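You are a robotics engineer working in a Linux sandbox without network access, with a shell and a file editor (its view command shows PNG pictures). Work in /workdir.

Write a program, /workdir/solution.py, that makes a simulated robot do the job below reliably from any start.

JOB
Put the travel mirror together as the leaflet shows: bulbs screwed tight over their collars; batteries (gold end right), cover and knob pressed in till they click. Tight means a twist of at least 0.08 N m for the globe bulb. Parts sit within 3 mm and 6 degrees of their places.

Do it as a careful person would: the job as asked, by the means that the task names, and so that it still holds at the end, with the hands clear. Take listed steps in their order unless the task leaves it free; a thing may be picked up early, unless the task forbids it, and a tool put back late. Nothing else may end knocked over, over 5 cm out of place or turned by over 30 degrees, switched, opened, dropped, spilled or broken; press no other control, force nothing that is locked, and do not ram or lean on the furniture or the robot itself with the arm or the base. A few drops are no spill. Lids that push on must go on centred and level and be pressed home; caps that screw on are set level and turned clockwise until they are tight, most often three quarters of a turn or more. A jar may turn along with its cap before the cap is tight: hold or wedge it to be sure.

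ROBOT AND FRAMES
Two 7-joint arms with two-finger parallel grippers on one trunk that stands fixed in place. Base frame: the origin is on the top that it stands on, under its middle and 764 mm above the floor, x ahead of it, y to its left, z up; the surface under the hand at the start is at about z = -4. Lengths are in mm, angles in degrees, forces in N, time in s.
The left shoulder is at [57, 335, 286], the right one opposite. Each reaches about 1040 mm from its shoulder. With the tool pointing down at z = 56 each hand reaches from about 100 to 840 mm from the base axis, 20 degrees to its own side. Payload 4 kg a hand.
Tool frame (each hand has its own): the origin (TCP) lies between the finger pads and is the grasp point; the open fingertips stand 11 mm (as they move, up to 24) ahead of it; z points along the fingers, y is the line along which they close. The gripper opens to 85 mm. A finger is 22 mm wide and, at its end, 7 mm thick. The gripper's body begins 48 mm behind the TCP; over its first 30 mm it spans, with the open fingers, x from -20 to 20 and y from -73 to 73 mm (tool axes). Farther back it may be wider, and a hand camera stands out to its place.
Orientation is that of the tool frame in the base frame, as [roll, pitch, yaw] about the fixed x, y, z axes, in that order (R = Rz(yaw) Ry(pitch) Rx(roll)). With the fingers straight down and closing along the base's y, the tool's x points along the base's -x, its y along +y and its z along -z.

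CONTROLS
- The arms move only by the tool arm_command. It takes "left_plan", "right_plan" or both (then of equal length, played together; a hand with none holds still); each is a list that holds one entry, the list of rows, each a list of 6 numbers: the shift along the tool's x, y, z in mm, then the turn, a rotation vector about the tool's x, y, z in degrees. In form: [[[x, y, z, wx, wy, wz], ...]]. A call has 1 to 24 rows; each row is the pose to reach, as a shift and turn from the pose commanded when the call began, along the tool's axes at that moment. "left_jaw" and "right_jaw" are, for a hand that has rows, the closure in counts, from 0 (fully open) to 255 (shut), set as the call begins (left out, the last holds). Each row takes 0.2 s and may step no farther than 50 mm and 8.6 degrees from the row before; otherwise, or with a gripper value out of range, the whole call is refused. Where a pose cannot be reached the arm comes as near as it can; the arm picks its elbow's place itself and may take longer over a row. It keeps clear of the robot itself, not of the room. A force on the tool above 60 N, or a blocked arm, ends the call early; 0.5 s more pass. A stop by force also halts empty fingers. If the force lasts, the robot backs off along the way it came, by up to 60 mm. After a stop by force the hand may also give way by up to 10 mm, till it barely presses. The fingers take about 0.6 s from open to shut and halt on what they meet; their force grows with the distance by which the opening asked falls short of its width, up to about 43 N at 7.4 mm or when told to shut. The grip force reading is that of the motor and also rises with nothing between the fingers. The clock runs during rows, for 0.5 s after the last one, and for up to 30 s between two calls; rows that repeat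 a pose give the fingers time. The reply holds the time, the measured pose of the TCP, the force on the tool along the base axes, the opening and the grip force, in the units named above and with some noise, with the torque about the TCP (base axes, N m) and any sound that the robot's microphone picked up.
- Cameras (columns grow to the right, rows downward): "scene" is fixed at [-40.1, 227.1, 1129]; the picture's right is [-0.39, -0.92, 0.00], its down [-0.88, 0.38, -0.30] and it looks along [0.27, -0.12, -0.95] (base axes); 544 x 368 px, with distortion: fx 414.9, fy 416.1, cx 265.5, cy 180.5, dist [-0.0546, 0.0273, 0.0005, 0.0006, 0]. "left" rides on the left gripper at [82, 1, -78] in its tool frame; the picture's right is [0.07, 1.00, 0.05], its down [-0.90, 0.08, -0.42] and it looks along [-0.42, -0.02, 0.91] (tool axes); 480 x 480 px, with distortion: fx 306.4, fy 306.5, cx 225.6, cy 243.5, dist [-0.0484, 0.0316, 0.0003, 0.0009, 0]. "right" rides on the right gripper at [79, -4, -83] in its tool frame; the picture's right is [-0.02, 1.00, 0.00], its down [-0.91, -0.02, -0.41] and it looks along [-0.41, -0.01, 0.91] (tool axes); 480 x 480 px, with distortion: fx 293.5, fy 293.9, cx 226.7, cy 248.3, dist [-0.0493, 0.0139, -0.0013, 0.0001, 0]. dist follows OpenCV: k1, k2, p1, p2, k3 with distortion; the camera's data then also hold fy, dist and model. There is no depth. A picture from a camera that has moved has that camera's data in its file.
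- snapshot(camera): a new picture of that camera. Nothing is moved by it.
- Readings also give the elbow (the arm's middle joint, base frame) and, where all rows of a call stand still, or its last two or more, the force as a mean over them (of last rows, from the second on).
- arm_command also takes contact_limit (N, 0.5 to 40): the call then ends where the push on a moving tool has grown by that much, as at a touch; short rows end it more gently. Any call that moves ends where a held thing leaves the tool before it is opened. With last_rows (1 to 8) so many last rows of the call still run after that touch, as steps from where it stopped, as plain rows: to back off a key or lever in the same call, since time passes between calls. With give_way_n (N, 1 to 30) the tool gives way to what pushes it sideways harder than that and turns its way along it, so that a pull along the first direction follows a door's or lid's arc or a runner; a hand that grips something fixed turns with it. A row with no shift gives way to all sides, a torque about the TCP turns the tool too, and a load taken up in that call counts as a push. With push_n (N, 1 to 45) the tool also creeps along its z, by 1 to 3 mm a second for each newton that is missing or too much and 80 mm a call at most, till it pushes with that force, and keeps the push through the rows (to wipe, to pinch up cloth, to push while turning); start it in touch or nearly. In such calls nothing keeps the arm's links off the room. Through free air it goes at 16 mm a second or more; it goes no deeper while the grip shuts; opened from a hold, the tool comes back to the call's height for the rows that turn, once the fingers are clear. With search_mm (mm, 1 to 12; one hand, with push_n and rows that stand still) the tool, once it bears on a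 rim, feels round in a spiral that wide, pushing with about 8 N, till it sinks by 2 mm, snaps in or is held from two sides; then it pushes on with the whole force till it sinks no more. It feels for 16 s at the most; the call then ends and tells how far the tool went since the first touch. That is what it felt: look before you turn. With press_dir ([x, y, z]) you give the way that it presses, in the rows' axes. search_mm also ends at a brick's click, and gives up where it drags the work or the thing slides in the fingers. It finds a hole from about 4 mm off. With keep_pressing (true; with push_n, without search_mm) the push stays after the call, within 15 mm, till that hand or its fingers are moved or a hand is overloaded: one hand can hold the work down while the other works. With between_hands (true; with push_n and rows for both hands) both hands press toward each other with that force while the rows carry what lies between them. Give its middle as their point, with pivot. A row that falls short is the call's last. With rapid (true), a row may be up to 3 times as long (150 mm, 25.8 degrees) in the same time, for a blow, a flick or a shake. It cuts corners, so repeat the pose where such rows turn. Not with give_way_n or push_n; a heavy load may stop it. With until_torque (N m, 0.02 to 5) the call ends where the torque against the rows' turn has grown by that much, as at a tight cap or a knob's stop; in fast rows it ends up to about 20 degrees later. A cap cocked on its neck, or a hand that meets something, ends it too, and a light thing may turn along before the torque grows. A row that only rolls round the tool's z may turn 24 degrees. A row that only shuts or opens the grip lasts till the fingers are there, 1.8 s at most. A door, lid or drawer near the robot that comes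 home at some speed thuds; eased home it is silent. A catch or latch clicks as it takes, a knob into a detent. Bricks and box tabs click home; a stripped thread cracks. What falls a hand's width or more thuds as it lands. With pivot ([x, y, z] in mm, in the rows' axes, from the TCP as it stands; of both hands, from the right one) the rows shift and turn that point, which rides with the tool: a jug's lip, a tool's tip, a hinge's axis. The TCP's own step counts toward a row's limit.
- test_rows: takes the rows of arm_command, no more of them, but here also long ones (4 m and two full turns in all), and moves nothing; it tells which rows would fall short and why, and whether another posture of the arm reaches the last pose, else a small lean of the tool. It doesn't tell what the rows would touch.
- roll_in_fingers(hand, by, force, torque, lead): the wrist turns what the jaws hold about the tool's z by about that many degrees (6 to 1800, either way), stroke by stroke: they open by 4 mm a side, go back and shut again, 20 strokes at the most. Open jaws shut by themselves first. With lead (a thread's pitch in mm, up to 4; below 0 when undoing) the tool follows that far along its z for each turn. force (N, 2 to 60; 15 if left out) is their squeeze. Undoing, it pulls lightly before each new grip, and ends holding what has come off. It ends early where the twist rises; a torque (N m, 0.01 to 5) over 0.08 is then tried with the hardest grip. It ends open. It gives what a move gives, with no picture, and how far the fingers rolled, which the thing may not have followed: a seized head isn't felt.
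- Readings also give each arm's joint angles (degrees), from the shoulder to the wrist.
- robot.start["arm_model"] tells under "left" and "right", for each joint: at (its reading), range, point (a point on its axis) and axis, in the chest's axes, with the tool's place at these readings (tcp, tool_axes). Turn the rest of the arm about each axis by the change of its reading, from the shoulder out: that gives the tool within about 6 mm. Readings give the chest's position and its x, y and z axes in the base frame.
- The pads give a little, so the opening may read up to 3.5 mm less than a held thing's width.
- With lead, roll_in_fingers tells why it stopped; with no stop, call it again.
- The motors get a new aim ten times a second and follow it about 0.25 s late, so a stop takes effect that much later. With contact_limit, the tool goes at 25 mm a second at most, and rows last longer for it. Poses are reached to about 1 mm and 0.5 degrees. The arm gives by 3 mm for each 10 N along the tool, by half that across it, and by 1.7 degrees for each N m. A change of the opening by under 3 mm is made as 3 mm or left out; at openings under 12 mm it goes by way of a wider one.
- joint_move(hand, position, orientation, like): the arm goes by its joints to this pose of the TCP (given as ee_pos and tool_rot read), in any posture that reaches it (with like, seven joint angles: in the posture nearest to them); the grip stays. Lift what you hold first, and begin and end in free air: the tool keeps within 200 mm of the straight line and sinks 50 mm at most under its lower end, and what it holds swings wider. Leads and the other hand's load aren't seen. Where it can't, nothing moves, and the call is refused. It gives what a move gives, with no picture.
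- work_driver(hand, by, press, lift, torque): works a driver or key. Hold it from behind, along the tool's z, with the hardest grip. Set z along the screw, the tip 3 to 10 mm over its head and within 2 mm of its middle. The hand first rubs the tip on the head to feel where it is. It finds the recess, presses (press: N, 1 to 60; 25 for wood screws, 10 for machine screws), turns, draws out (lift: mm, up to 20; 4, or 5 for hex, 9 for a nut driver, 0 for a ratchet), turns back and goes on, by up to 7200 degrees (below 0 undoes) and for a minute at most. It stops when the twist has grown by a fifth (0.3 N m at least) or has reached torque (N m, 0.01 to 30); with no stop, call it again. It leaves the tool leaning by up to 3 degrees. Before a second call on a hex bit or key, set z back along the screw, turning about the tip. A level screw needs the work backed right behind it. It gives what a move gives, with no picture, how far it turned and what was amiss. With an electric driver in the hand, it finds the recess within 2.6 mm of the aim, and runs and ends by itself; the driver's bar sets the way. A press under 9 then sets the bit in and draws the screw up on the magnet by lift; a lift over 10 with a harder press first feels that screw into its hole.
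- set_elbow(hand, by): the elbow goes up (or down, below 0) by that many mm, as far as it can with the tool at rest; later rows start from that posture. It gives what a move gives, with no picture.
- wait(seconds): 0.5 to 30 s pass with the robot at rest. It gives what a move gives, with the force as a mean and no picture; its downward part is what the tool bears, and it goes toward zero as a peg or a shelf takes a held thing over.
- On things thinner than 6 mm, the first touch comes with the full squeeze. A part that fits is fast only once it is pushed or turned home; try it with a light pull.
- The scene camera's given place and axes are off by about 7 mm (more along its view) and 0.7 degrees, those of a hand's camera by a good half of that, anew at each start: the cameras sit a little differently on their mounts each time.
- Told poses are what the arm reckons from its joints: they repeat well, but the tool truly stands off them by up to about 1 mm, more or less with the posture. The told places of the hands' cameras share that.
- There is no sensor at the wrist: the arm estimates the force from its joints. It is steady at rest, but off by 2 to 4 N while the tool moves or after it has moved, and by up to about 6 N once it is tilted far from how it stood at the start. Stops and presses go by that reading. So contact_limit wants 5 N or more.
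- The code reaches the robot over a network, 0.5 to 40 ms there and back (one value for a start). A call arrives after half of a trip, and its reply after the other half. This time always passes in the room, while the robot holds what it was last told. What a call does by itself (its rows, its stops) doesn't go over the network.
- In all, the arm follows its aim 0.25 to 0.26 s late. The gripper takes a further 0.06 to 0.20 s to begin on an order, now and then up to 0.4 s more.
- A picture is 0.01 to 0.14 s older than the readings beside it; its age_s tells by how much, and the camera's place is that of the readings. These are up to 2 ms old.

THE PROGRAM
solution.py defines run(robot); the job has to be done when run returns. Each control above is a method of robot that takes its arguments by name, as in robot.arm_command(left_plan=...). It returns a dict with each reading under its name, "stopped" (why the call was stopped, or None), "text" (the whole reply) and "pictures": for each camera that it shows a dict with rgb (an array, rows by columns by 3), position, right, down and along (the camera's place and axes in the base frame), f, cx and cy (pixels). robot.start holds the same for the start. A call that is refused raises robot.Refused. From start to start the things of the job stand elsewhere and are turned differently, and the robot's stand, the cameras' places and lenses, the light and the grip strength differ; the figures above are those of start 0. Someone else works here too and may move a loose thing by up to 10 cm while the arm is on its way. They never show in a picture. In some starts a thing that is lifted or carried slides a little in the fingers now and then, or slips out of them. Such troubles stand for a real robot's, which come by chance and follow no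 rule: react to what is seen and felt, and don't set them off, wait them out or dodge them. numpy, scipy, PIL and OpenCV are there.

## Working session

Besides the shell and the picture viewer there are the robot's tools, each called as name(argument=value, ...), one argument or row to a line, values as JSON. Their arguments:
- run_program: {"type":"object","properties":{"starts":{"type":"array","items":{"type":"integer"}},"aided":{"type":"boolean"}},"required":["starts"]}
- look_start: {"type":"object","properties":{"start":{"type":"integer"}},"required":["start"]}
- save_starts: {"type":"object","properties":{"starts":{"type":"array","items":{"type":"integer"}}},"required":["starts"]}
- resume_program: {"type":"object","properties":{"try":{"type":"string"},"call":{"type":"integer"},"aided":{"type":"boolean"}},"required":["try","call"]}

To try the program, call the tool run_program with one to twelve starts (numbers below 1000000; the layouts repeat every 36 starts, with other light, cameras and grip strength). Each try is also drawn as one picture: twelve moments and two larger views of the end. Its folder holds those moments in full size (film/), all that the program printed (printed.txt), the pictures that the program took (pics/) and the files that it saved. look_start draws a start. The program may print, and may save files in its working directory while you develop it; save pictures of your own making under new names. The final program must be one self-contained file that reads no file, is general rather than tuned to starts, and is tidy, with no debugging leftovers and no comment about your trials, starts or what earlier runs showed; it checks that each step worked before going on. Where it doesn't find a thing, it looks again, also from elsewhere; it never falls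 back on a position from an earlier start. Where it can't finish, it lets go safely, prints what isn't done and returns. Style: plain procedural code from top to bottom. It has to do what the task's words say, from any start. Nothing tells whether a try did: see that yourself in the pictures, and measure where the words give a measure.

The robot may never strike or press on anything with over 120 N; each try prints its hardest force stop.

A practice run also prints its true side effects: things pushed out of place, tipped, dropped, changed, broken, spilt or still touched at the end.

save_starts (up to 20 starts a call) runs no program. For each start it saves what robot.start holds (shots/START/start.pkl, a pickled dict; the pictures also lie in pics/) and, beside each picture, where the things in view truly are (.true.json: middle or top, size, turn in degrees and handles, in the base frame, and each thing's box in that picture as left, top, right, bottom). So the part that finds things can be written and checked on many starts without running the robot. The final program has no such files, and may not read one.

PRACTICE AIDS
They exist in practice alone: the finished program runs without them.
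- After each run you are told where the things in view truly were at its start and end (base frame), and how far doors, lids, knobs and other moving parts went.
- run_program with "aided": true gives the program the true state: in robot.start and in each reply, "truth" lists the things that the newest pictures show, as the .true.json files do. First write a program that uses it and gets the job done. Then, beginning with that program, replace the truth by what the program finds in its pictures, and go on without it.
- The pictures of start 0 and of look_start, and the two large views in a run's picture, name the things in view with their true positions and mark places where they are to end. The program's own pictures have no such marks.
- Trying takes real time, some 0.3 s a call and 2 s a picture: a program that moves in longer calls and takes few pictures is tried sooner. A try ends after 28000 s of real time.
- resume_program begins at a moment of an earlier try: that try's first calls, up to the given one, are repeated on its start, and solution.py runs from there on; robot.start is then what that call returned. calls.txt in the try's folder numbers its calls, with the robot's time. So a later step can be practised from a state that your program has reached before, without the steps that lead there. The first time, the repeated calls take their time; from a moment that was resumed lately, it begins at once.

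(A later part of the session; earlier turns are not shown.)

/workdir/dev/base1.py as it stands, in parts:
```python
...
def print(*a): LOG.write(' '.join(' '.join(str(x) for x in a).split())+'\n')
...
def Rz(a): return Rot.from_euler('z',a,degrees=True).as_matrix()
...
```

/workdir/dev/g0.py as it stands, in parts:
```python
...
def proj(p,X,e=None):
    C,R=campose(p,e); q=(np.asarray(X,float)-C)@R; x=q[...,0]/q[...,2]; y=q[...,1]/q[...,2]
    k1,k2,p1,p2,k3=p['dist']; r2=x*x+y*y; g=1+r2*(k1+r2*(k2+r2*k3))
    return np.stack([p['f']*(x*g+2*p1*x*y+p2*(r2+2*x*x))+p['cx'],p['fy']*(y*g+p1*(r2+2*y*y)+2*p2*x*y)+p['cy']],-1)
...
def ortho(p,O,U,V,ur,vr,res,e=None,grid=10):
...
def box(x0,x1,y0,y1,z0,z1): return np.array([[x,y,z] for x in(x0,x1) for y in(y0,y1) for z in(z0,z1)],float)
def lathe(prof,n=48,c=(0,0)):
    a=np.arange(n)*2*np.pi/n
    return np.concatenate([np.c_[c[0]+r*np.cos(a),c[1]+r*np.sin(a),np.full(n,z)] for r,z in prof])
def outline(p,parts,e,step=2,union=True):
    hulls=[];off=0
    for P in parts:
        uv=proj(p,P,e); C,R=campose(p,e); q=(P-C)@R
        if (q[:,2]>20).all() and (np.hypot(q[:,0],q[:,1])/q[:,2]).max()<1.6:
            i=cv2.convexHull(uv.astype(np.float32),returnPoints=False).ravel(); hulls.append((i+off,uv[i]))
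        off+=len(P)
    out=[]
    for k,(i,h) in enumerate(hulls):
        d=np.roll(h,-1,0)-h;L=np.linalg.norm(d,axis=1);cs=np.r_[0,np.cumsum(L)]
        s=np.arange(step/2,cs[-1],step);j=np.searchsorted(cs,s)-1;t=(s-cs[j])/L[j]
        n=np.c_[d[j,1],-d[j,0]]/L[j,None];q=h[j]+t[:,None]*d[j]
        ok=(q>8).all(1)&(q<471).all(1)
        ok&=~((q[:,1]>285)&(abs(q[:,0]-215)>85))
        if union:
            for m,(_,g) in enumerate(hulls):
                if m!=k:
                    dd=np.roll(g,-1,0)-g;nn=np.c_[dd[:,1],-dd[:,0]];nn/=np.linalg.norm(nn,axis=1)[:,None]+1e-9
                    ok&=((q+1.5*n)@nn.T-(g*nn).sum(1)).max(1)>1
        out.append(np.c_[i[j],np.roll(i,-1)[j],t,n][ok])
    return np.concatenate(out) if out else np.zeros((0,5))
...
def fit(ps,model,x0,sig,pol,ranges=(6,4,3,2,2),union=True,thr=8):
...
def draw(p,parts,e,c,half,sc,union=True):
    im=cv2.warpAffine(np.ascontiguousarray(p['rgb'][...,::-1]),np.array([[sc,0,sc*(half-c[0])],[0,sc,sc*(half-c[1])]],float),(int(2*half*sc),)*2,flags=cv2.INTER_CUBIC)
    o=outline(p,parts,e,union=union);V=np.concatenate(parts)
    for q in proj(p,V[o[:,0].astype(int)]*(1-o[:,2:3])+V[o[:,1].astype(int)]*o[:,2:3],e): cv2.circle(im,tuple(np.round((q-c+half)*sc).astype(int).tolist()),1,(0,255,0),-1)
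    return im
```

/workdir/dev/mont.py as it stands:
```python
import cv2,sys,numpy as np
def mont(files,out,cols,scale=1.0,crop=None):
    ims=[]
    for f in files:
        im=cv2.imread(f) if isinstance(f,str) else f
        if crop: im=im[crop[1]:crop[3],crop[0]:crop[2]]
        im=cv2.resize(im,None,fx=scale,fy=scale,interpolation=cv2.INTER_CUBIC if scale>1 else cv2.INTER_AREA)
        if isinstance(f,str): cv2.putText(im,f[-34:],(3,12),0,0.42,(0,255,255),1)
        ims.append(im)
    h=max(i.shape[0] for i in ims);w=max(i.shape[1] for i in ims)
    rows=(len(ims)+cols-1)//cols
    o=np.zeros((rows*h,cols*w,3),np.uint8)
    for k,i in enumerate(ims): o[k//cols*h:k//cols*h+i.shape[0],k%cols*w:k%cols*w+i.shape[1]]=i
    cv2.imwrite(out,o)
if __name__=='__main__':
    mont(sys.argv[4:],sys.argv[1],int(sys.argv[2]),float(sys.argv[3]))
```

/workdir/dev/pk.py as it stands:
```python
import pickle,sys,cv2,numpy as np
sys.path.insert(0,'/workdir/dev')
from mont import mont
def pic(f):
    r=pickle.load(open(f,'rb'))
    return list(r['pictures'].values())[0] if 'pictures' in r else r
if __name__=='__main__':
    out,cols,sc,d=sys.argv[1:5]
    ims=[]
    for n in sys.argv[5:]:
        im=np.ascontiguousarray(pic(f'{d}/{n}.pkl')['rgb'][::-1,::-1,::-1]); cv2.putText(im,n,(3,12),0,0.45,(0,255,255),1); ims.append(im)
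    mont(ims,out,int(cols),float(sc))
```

```bash
cd /workdir; d=$(ls -d runs/0* | tail -1); cat $d/log.txt | cut -c1-330; cd dev; cat > t5.py <<'E'
from g0 import *
X=pickle.load(open('e1.pkl','rb'));e=X['left'][:6]
P=lambda n:pic(f'/workdir/runs/011_start0/{n}.pkl')
ims=[ortho(P(n),np.array([350,-150,100.]),np.array([-1.,0,0]),np.array([0,0,1.]),(-110,130) if n=='g0' else (-100,100),(-40,340),.5,e,20) for n in('g0','g1','g2','g3')]
ims=[(255*(i/255)**.7).astype(np.uint8) for i in ims]
cv2.imwrite('/workdir/v/a.png',np.hstack(ims))
E
python3 t5.py; cd ..; python3 dev/pk.py v/b.png 3 1 $d post0 leaf3 sc
```

```text
(array([ 349.7, -150.4, 100. ]), array([[-1., -0., 0.], [-0., 1., -0.], [ 0., -0., -1.]]))
None t 21.4 [394.7 264.2 410.5] err [ 1.66 25.73 -50.81] [31.4 8.5 61.2] F [0.1, 2.0, -0.4] Tz 0.07 op 85.3 0.0 j7 175.3 ['left hand out of reach, approached as far as the arm can: row 12 (row 12: joint 6, 7 at its end (1 is at the shoulder); short by 7.0 mm and 8.0 degrees)']
jm [-36.1 36.1 97.8 86.4 -36.1 97.7 -49.8] [ 14.6 -6.6 206.3 -6.3 -76.8 -2.8 -175. ] 9.900000000000002
t 37.7 [ 60. 730.1 349.7] err [ 0. 0.1 -0.3] [-0.2 -0.2 0.1] F [-0.2, 0.2, -0.5] Tz -0.1 op 85.3 0.1 j7 -49.8
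jm [-35.9 36.2 97.9 86.5 -36. 97.5 -49.6] [ 53.8 21.5 187.9 -20. -51.3 23.5 -224.8] 12.0
t 49.7 [ 59.9 -730.1 349.3] err [-0.1 -0.1 -0.7] [0.1 0.1 0.2] F [-1.7, -0.4, 0.8] Tz 0.09 op 85.3 0.0 j7 -49.6
jm [ 5.5 3.8 6.3 94.7 -0.5 81.5 90.9] [ 41.4 -32.4 -91.6 8.2 35.5 -16. 140.5] 7.799999999999997
t 57.5 [ 400. -330. 350.] err [0. 0. 0.] [0.1 0. 0. ] F [-1.2, -0.5, -0.7] Tz 0.12 op 85.3 0.1 j7 90.9
jm [ -4.5 4.1 -4.7 94.3 0.3 81.6 -89.9] [ -10. 0.3 -11. -0.4 0.8 0.1 -180.8] 9.700000000000003
t 67.2 [ 399.9 -329.5 350.2] err [-0.1 0.5 0.2] [0.1 0. 0.2] F [-1.1, -1.3, 0.9] Tz 0.08 op 85.3 0.1 j7 -89.9
jm [ -1.5 4.4 -6.9 94. 0.5 81.7 -95.2] [ 3. 0.3 -2.2 -0.3 0.2 0.1 -5.3] 1.0999999999999943
t 68.3 [ 400.2 -300.1 350.4] err [ 0.2 -0.1 0.4] [ 0. -0. 0.3] F [-0.4, -1.5, 0.6] Tz 0.01 op 85.3 0.0 j7 -95.2
jm [ 49.8 4.4 49.5 95.5 -3.4 81.8 -90.1] [51.3 0. 56.4 1.5 -3.9 0.1 5.1] 3.1000000000000085
t 71.4 [ 400.2 -300.7 349.9] err [ 0.2 -0.7 -0.1] [ 0.1 0.1 -0.2] F [-1.2, -0.3, 0.5] Tz 0.04 op 85.3 0.0 j7 -90.1
jm [ 29.3 33.8 -22.9 94. 15.6 55.4 122.1] [-20.5 29.4 -72.4 -1.5 19. -26.4 212.2] 11.399999999999991
t 82.8 [400.1 0.1 150.2] err [0.1 0.1 0.2] [-0.2 -0.2 -0.2] F [0.1, -0.6, 0.4] Tz 0.06 op 85.3 0.0 j7 122.1
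dict_keys(['stopped', 'text', 't', 'left_ee_pos', 'left_tool_rot', 'left_force', 'left_torque', 'left_opening', 'left_grip_force', 'left_joint angles', 'left_elbow', 'right_ee_pos', 'right_tool_rot', 'right_force', 'right_torque', 'right_opening', 'right_grip_force', 'right_joint angles', 'right_elbow', 'chest position', 'chest 
```

View /workdir/v/a.png

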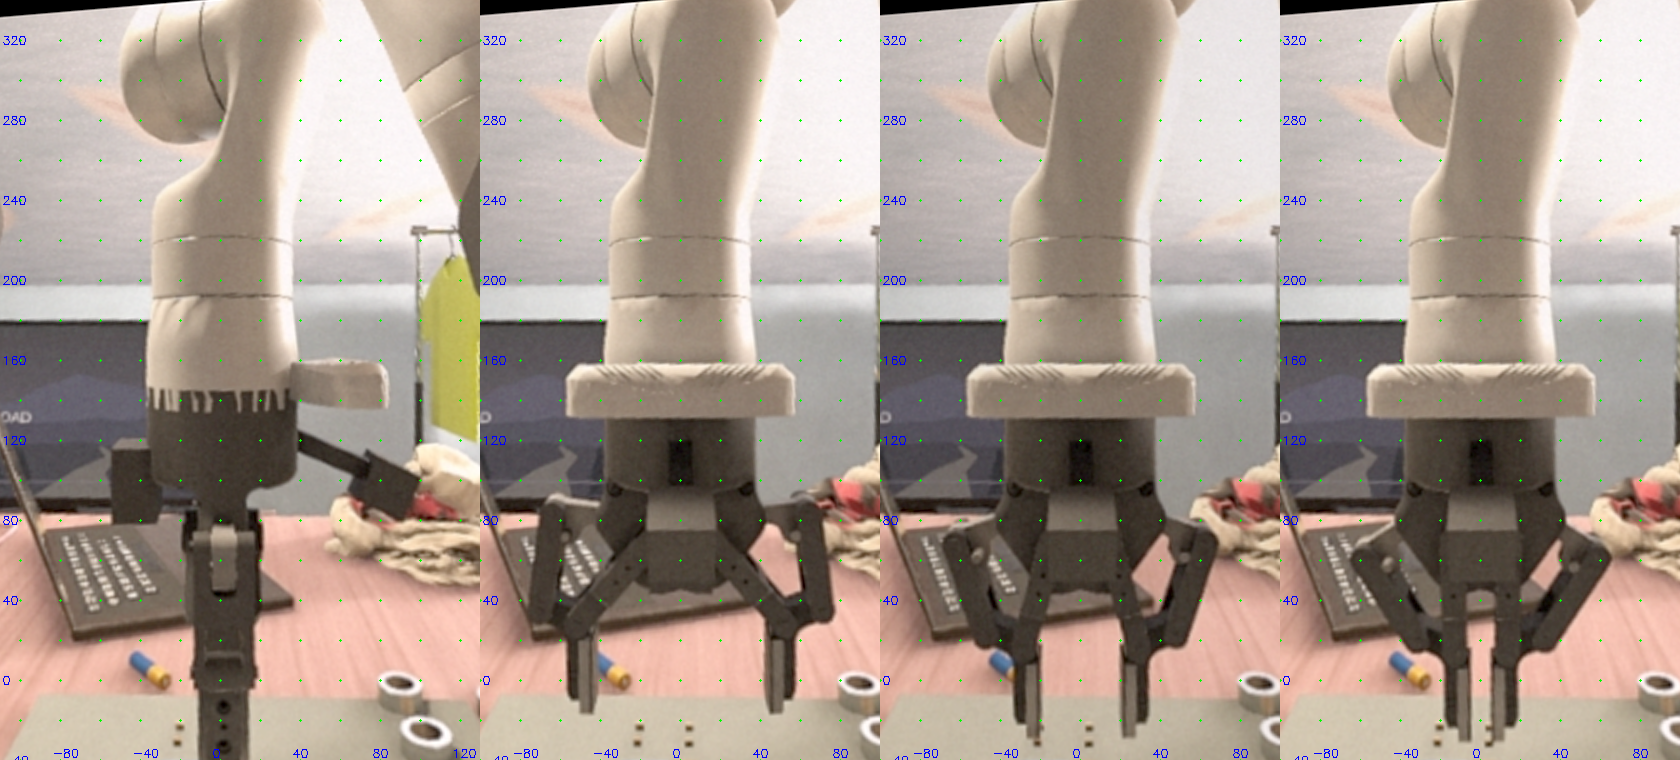

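View /workdir/v/b.png

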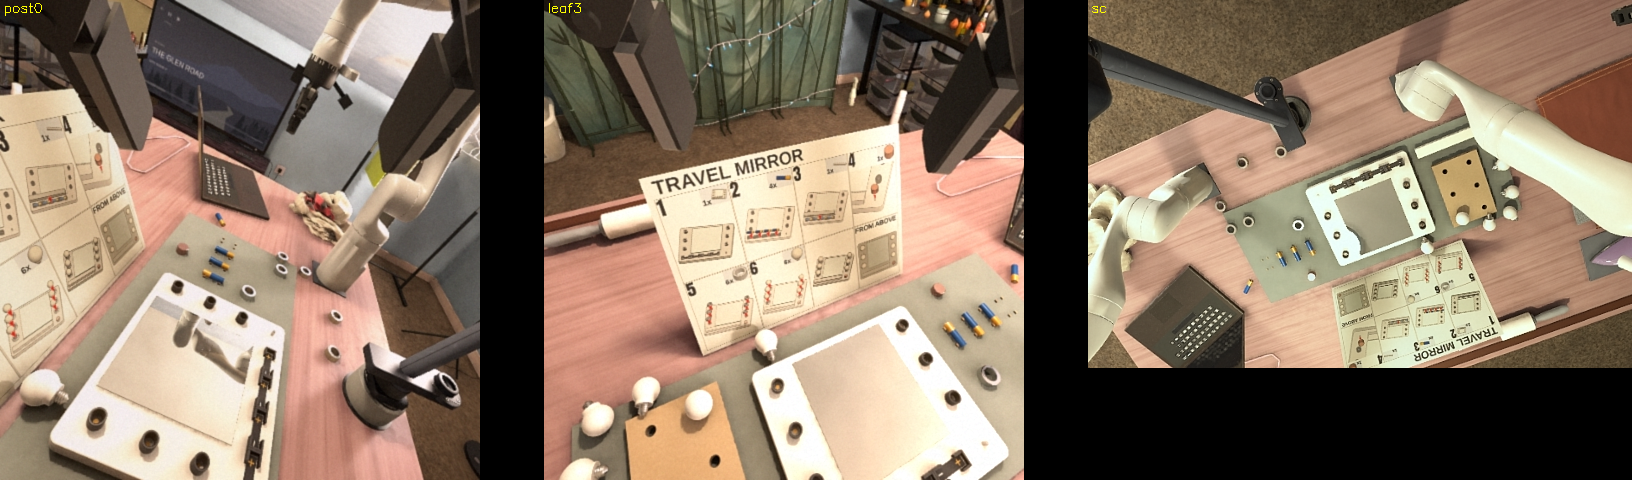

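```bash
cd /workdir
cd dev; cat > t6.py <<'E'
from g0 import *
import json
from scipy.optimize import least_squares
X=pickle.load(open('e1.pkl','rb'));e=X['left'][:6];O=X['left'][6:9];R=Rz(X['left'][9])
def P(n): return pic(f'/workdir/runs/{"011" if n in("post0","leaf3","sc") else "006" if n[:4] in("left","righ") else "005"}_start0/{n}.pkl')
def tri(obs,x0):
    s=least_squares(lambda x:np.concatenate([proj(p,x,ee)-uv for p,ee,uv in obs]),x0);return s.x,abs(s.fun).max()
f=lambda x,y,k=1:479-np.array([x,y])/k
for n,obs in dict(BL=[(P('leaf3'),e,f(703-544,355)),(P('leaf1'),e,f(172,727,2))],BR=[(P('leaf3'),e,f(903-544,272)),(P('leaf2'),e,f(1735-960,796,2))],TR=[(P('leaf3'),e,f(899-544,124)),(P('post0'),e,f(58,87))]).items():
    x,r=tri(obs,[550,100,50]);print(n,x,(x-O)@R,r)
ps=[P(n) for n in 'leaf3 leaf1 leaf2 post0 tray'.split()]
m=lambda x,k:([O+np.array([[x[0],x[2],-29],[x[1],x[2]+x[5],-29],[x[1],x[3]+x[5],x[4]],[x[0],x[3],x[4]]])@R.T],e,0)
print('leaf',fit(ps,m,[-200,200,200,340,200,0],[10]*6,-1,(25,20,15,10,8,6,4,3,2))[:3])
ps=[P(n) for n in 'cover tray leftjaw170 left7 bulb'.split()]
m=lambda x,k:([x[:3]+.94*lathe([(x[4],0)],32,(a*x[5],b*x[6]))@Rz(x[3]).T for a in(-1,1) for b in(-1,0,1)],e,0)
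x=fit(ps,m,[378,358,22,-91.6,7,37,74],[10,10,3,3,2,2,2],1,(10,8,6,4,3,2))[0];print('holes',x,(x[:3]-O)@R/.94)
t=x
m=lambda x,k:([t[:3]+.94*box(-x[0],x[0],-x[1],x[1],-.01,0)@Rz(t[3]).T],e,0)
print('tray',fit(ps,m,[67,100],[5,5],0,(8,6,4,3,2))[:3])
ims=[]
for s in (2,7,8,9,12,14,16,23,25,28,33,35):
    r=pickle.load(open(f'/workdir/shots/{s}/start.pkl','rb'));T=json.load(open(f'/workdir/shots/{s}/pics/000_scene.true.json'))['things'][0]
    Q=Rz(T['yaw']);k=T['size'][0]/320
    im=ortho(r['pictures']['scene'],np.r_[T['centre'][:2],T['foot_top_z'][0]],Q[:,0]*k,Q[:,1]*k,(-650,750),(-420,400),2.4,None,100)
    cv2.putText(im,f'{s} {k:.3f}',(40,15),0,.5,(0,255,255));ims.append(im)
mont(ims,'/workdir/v/a.png',3)
E
python3 t6.py
```

```text
BL [525.9  299.42  -1.3 ] [-209.97  193.53  -26.74] 0.6980517970222309
BR [ 513.05 -119.74    3.6 ] [209.38 191.92 -21.84] 0.7619983028278909
TR [ 872.49 -338.21  124.85] [418.13 557.09  99.41] 8.084161015899042
leaf (array([-213.51,  216.25,  195.29,  405.16,  190.33,    0.45]), array([0.25, 0.33, 0.12, 0.55, 0.19, 0.21]), np.float64(0.15108917887370646))
holes [377.09 358.88  21.91 -91.53   7.46  37.47  74.8 ] [-282.36   45.94   -3.76]
tray (array([ 69.35, 102.7 ]), array([0.04, 0.06]), np.float64(0.14970079472350636))
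```

View /workdir/v/a.png

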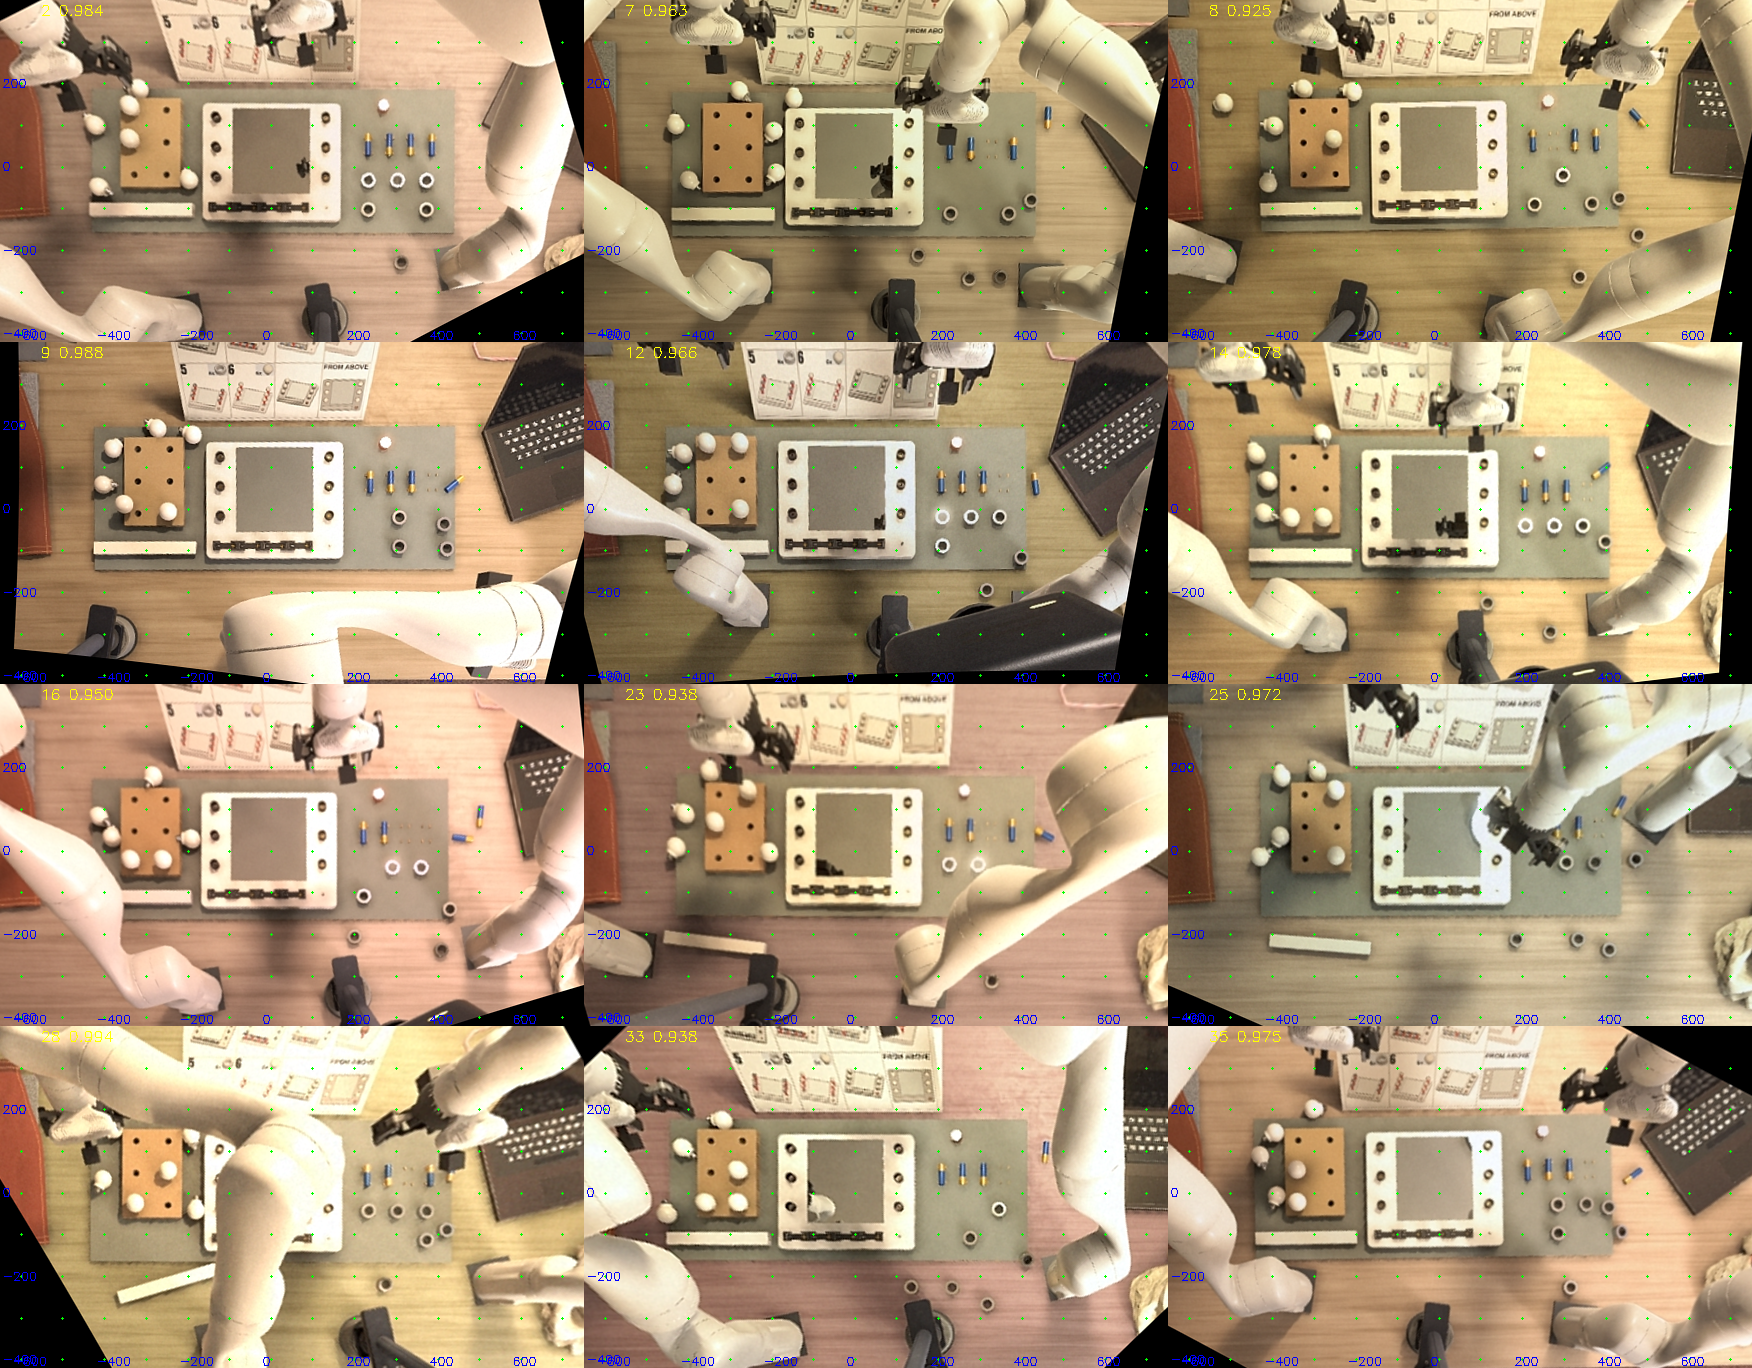

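```bash
cd /workdir
cd dev; cat > t7.py <<'E'
from g0 import *
import g0
X=pickle.load(open('e1.pkl','rb'))
def P(n): return pic(f'/workdir/runs/{"011" if n in("post0","leaf3","sc") else "006" if n[:4] in("left","righ") else "005"}_start0/{n}.pkl')
for h in X:
    x0=X[h];e=x0[:6];O=x0[6:9];R=Rz(x0[9])*x0[10]
    ps=[P(f'{h}{k}') for k in range(15)]
    m=lambda x,k:([O+box(x[0],x[1],x[2],x[3],x[4],x[4]+.01)@R.T],e,x[5])
    print('glass',fit(ps,m,[-91,91,-74,124,2,0],[3,3,3,3,3,.5],1,(4,3,2))[::2])
    print('frame',fit(ps,m,[-160,160,-135,135,0,0],[3,3,3,3,3,.5],-1,(4,3,2))[::2])
    ps=[P(n) for n in (['tray','cover','mir','left5','left6','leaf3','post0'] if h=='left' else ['parts','rightjaw128','right0','right5'])]
    print('mat',fit(ps,m,[-435,437,-160,185,-22,0],[8,8,8,8,.01,.01],0,(10,8,6,4,3,2))[::2])
src=open('g0.py').read().replace("ok&=~((q[:,1]>285)&(abs(q[:,0]-215)>85))","ok&=KEEP(P[i[j]-i.min()//8*8]*(1-t[:,None])+P[np.roll(i,-1)[j]-i.min()//8*8]*t[:,None])")
exec(src)
def KEEP(Q): return (Q[:,2]>-20)&((abs(Q[:,1])<45)|(Q[:,2]>8))
st=pickle.load(open('/workdir/shots/0/start.pkl','rb'));ims=[]
for h in X:
    p0=st['pictures'][h];Rt=Rot.from_euler('xyz',st[h+'_tool_rot'],degrees=True).as_matrix()
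    ps=[dict(P(f'{h}{k}'),position=Rt.T@(p0['position']-st[h+'_ee_pos']),**{a:Rt.T@p0[a] for a in('right','down','along')}) for k in range(15)]
    m=lambda x,k:([box(-x[3],x[3],s*x[4],s*(x[4]+x[5]),-26,11)+x[:3] for s in(-1,1)],X[h][:6],0)
    r=fit(ps,m,[0,0,0,11,42.65,7],[2,2,2,1,1e-3,1],1,(8,6,4,3,2));print('fingers',r[:3])
    for s in(-1,1): ims.append(draw(ps[14],*m(r[0],0)[:2],proj(ps[14],[0,s*46,-5],X[h][:6]),80,2.5))
ims2=[]
for s in (15,19,26,30,24,7):
    p=pickle.load(open(f'/workdir/shots/{s}/start.pkl','rb'))['pictures']['scene']
    im=np.ascontiguousarray(p['rgb'][...,::-1])
    for Q in (lathe([(50,0),(50,60)]),box(-75,50,-25,25,60,110),lathe([(18,100),(18,700)]),box(10,110,-380,-280,-4,2),box(10,110,280,380,-4,2)):
        cv2.polylines(im,[cv2.convexHull(proj(p,Q).astype(np.int32))],True,(0,255,0))
    c=proj(p,[0,0,60.]).astype(int);ims2.append(cv2.warpAffine(im,np.array([[1.3,0,133-1.3*c[0]],[0,1.3,150-1.3*c[1]]]),(266,266)))
a=np.hstack(ims);b=np.hstack(ims2);cv2.imwrite('/workdir/v/a.png',np.vstack([a[:,:b.shape[1]],b]))
E
python3 t7.py
```

```text
glass (array([-89.7 ,  89.49, -73.85, 122.31,   2.34,   0.04]), np.float64(0.24158328000599533))
frame (array([-160.01,  159.9 , -133.92,  135.94,   -2.03,    0.22]), np.float64(0.16519512259837885))
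mat (array([-437.03,  435.38, -158.57,  179.92,  -22.  ,   -0.  ]), np.float64(0.17752957681230144))
glass (array([-90.36,  90.3 , -74.8 , 123.1 ,   2.75,  -0.71]), np.float64(0.2513286069040289))
frame (array([-159.34,  159.56, -133.6 ,  135.67,   -1.5 ,    0.24]), np.float64(0.14078364786569553))
mat (array([-428.05,  432.65, -158.16,  180.07,  -22.  ,   -0.  ]), np.float64(0.12400085285505336))
fingers (array([-1.29,  0.01, -0.43,  9.63, 42.65,  8.36]), array([0.03, 0.01, 0.04, 0.03, 0.  , 0.12]), np.float64(0.12104264848014606))
fingers (array([-1.3 ,  0.3 , -0.1 ,  9.72, 42.65,  8.29]), array([0.03, 0.01, 0.05, 0.03, 0.  , 0.08]), np.float64(0.11977904571465267))
```

```bash
cd /workdir && ls && ls dev runs && nproc && free -g
```

```text
dev
pics
runs
shots
solution.py
start0
v
dev:
base0.py
base1.py
e0.pkl
e1.pkl
g0.py
mont.py
pk.py
t1.py
t2.py
t3.py
t4.py
t5.py
t6.py
t7.py

runs:
002_start1
005_start0
006_start0
007_start0
008_start0
009_start0
010_start0
010_start2
010_start3
010_start4
011_start0
2
               total        used        free      shared  buff/cache   available
Mem:               3           0           3           0           0           3
Swap:              0           0           0
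```

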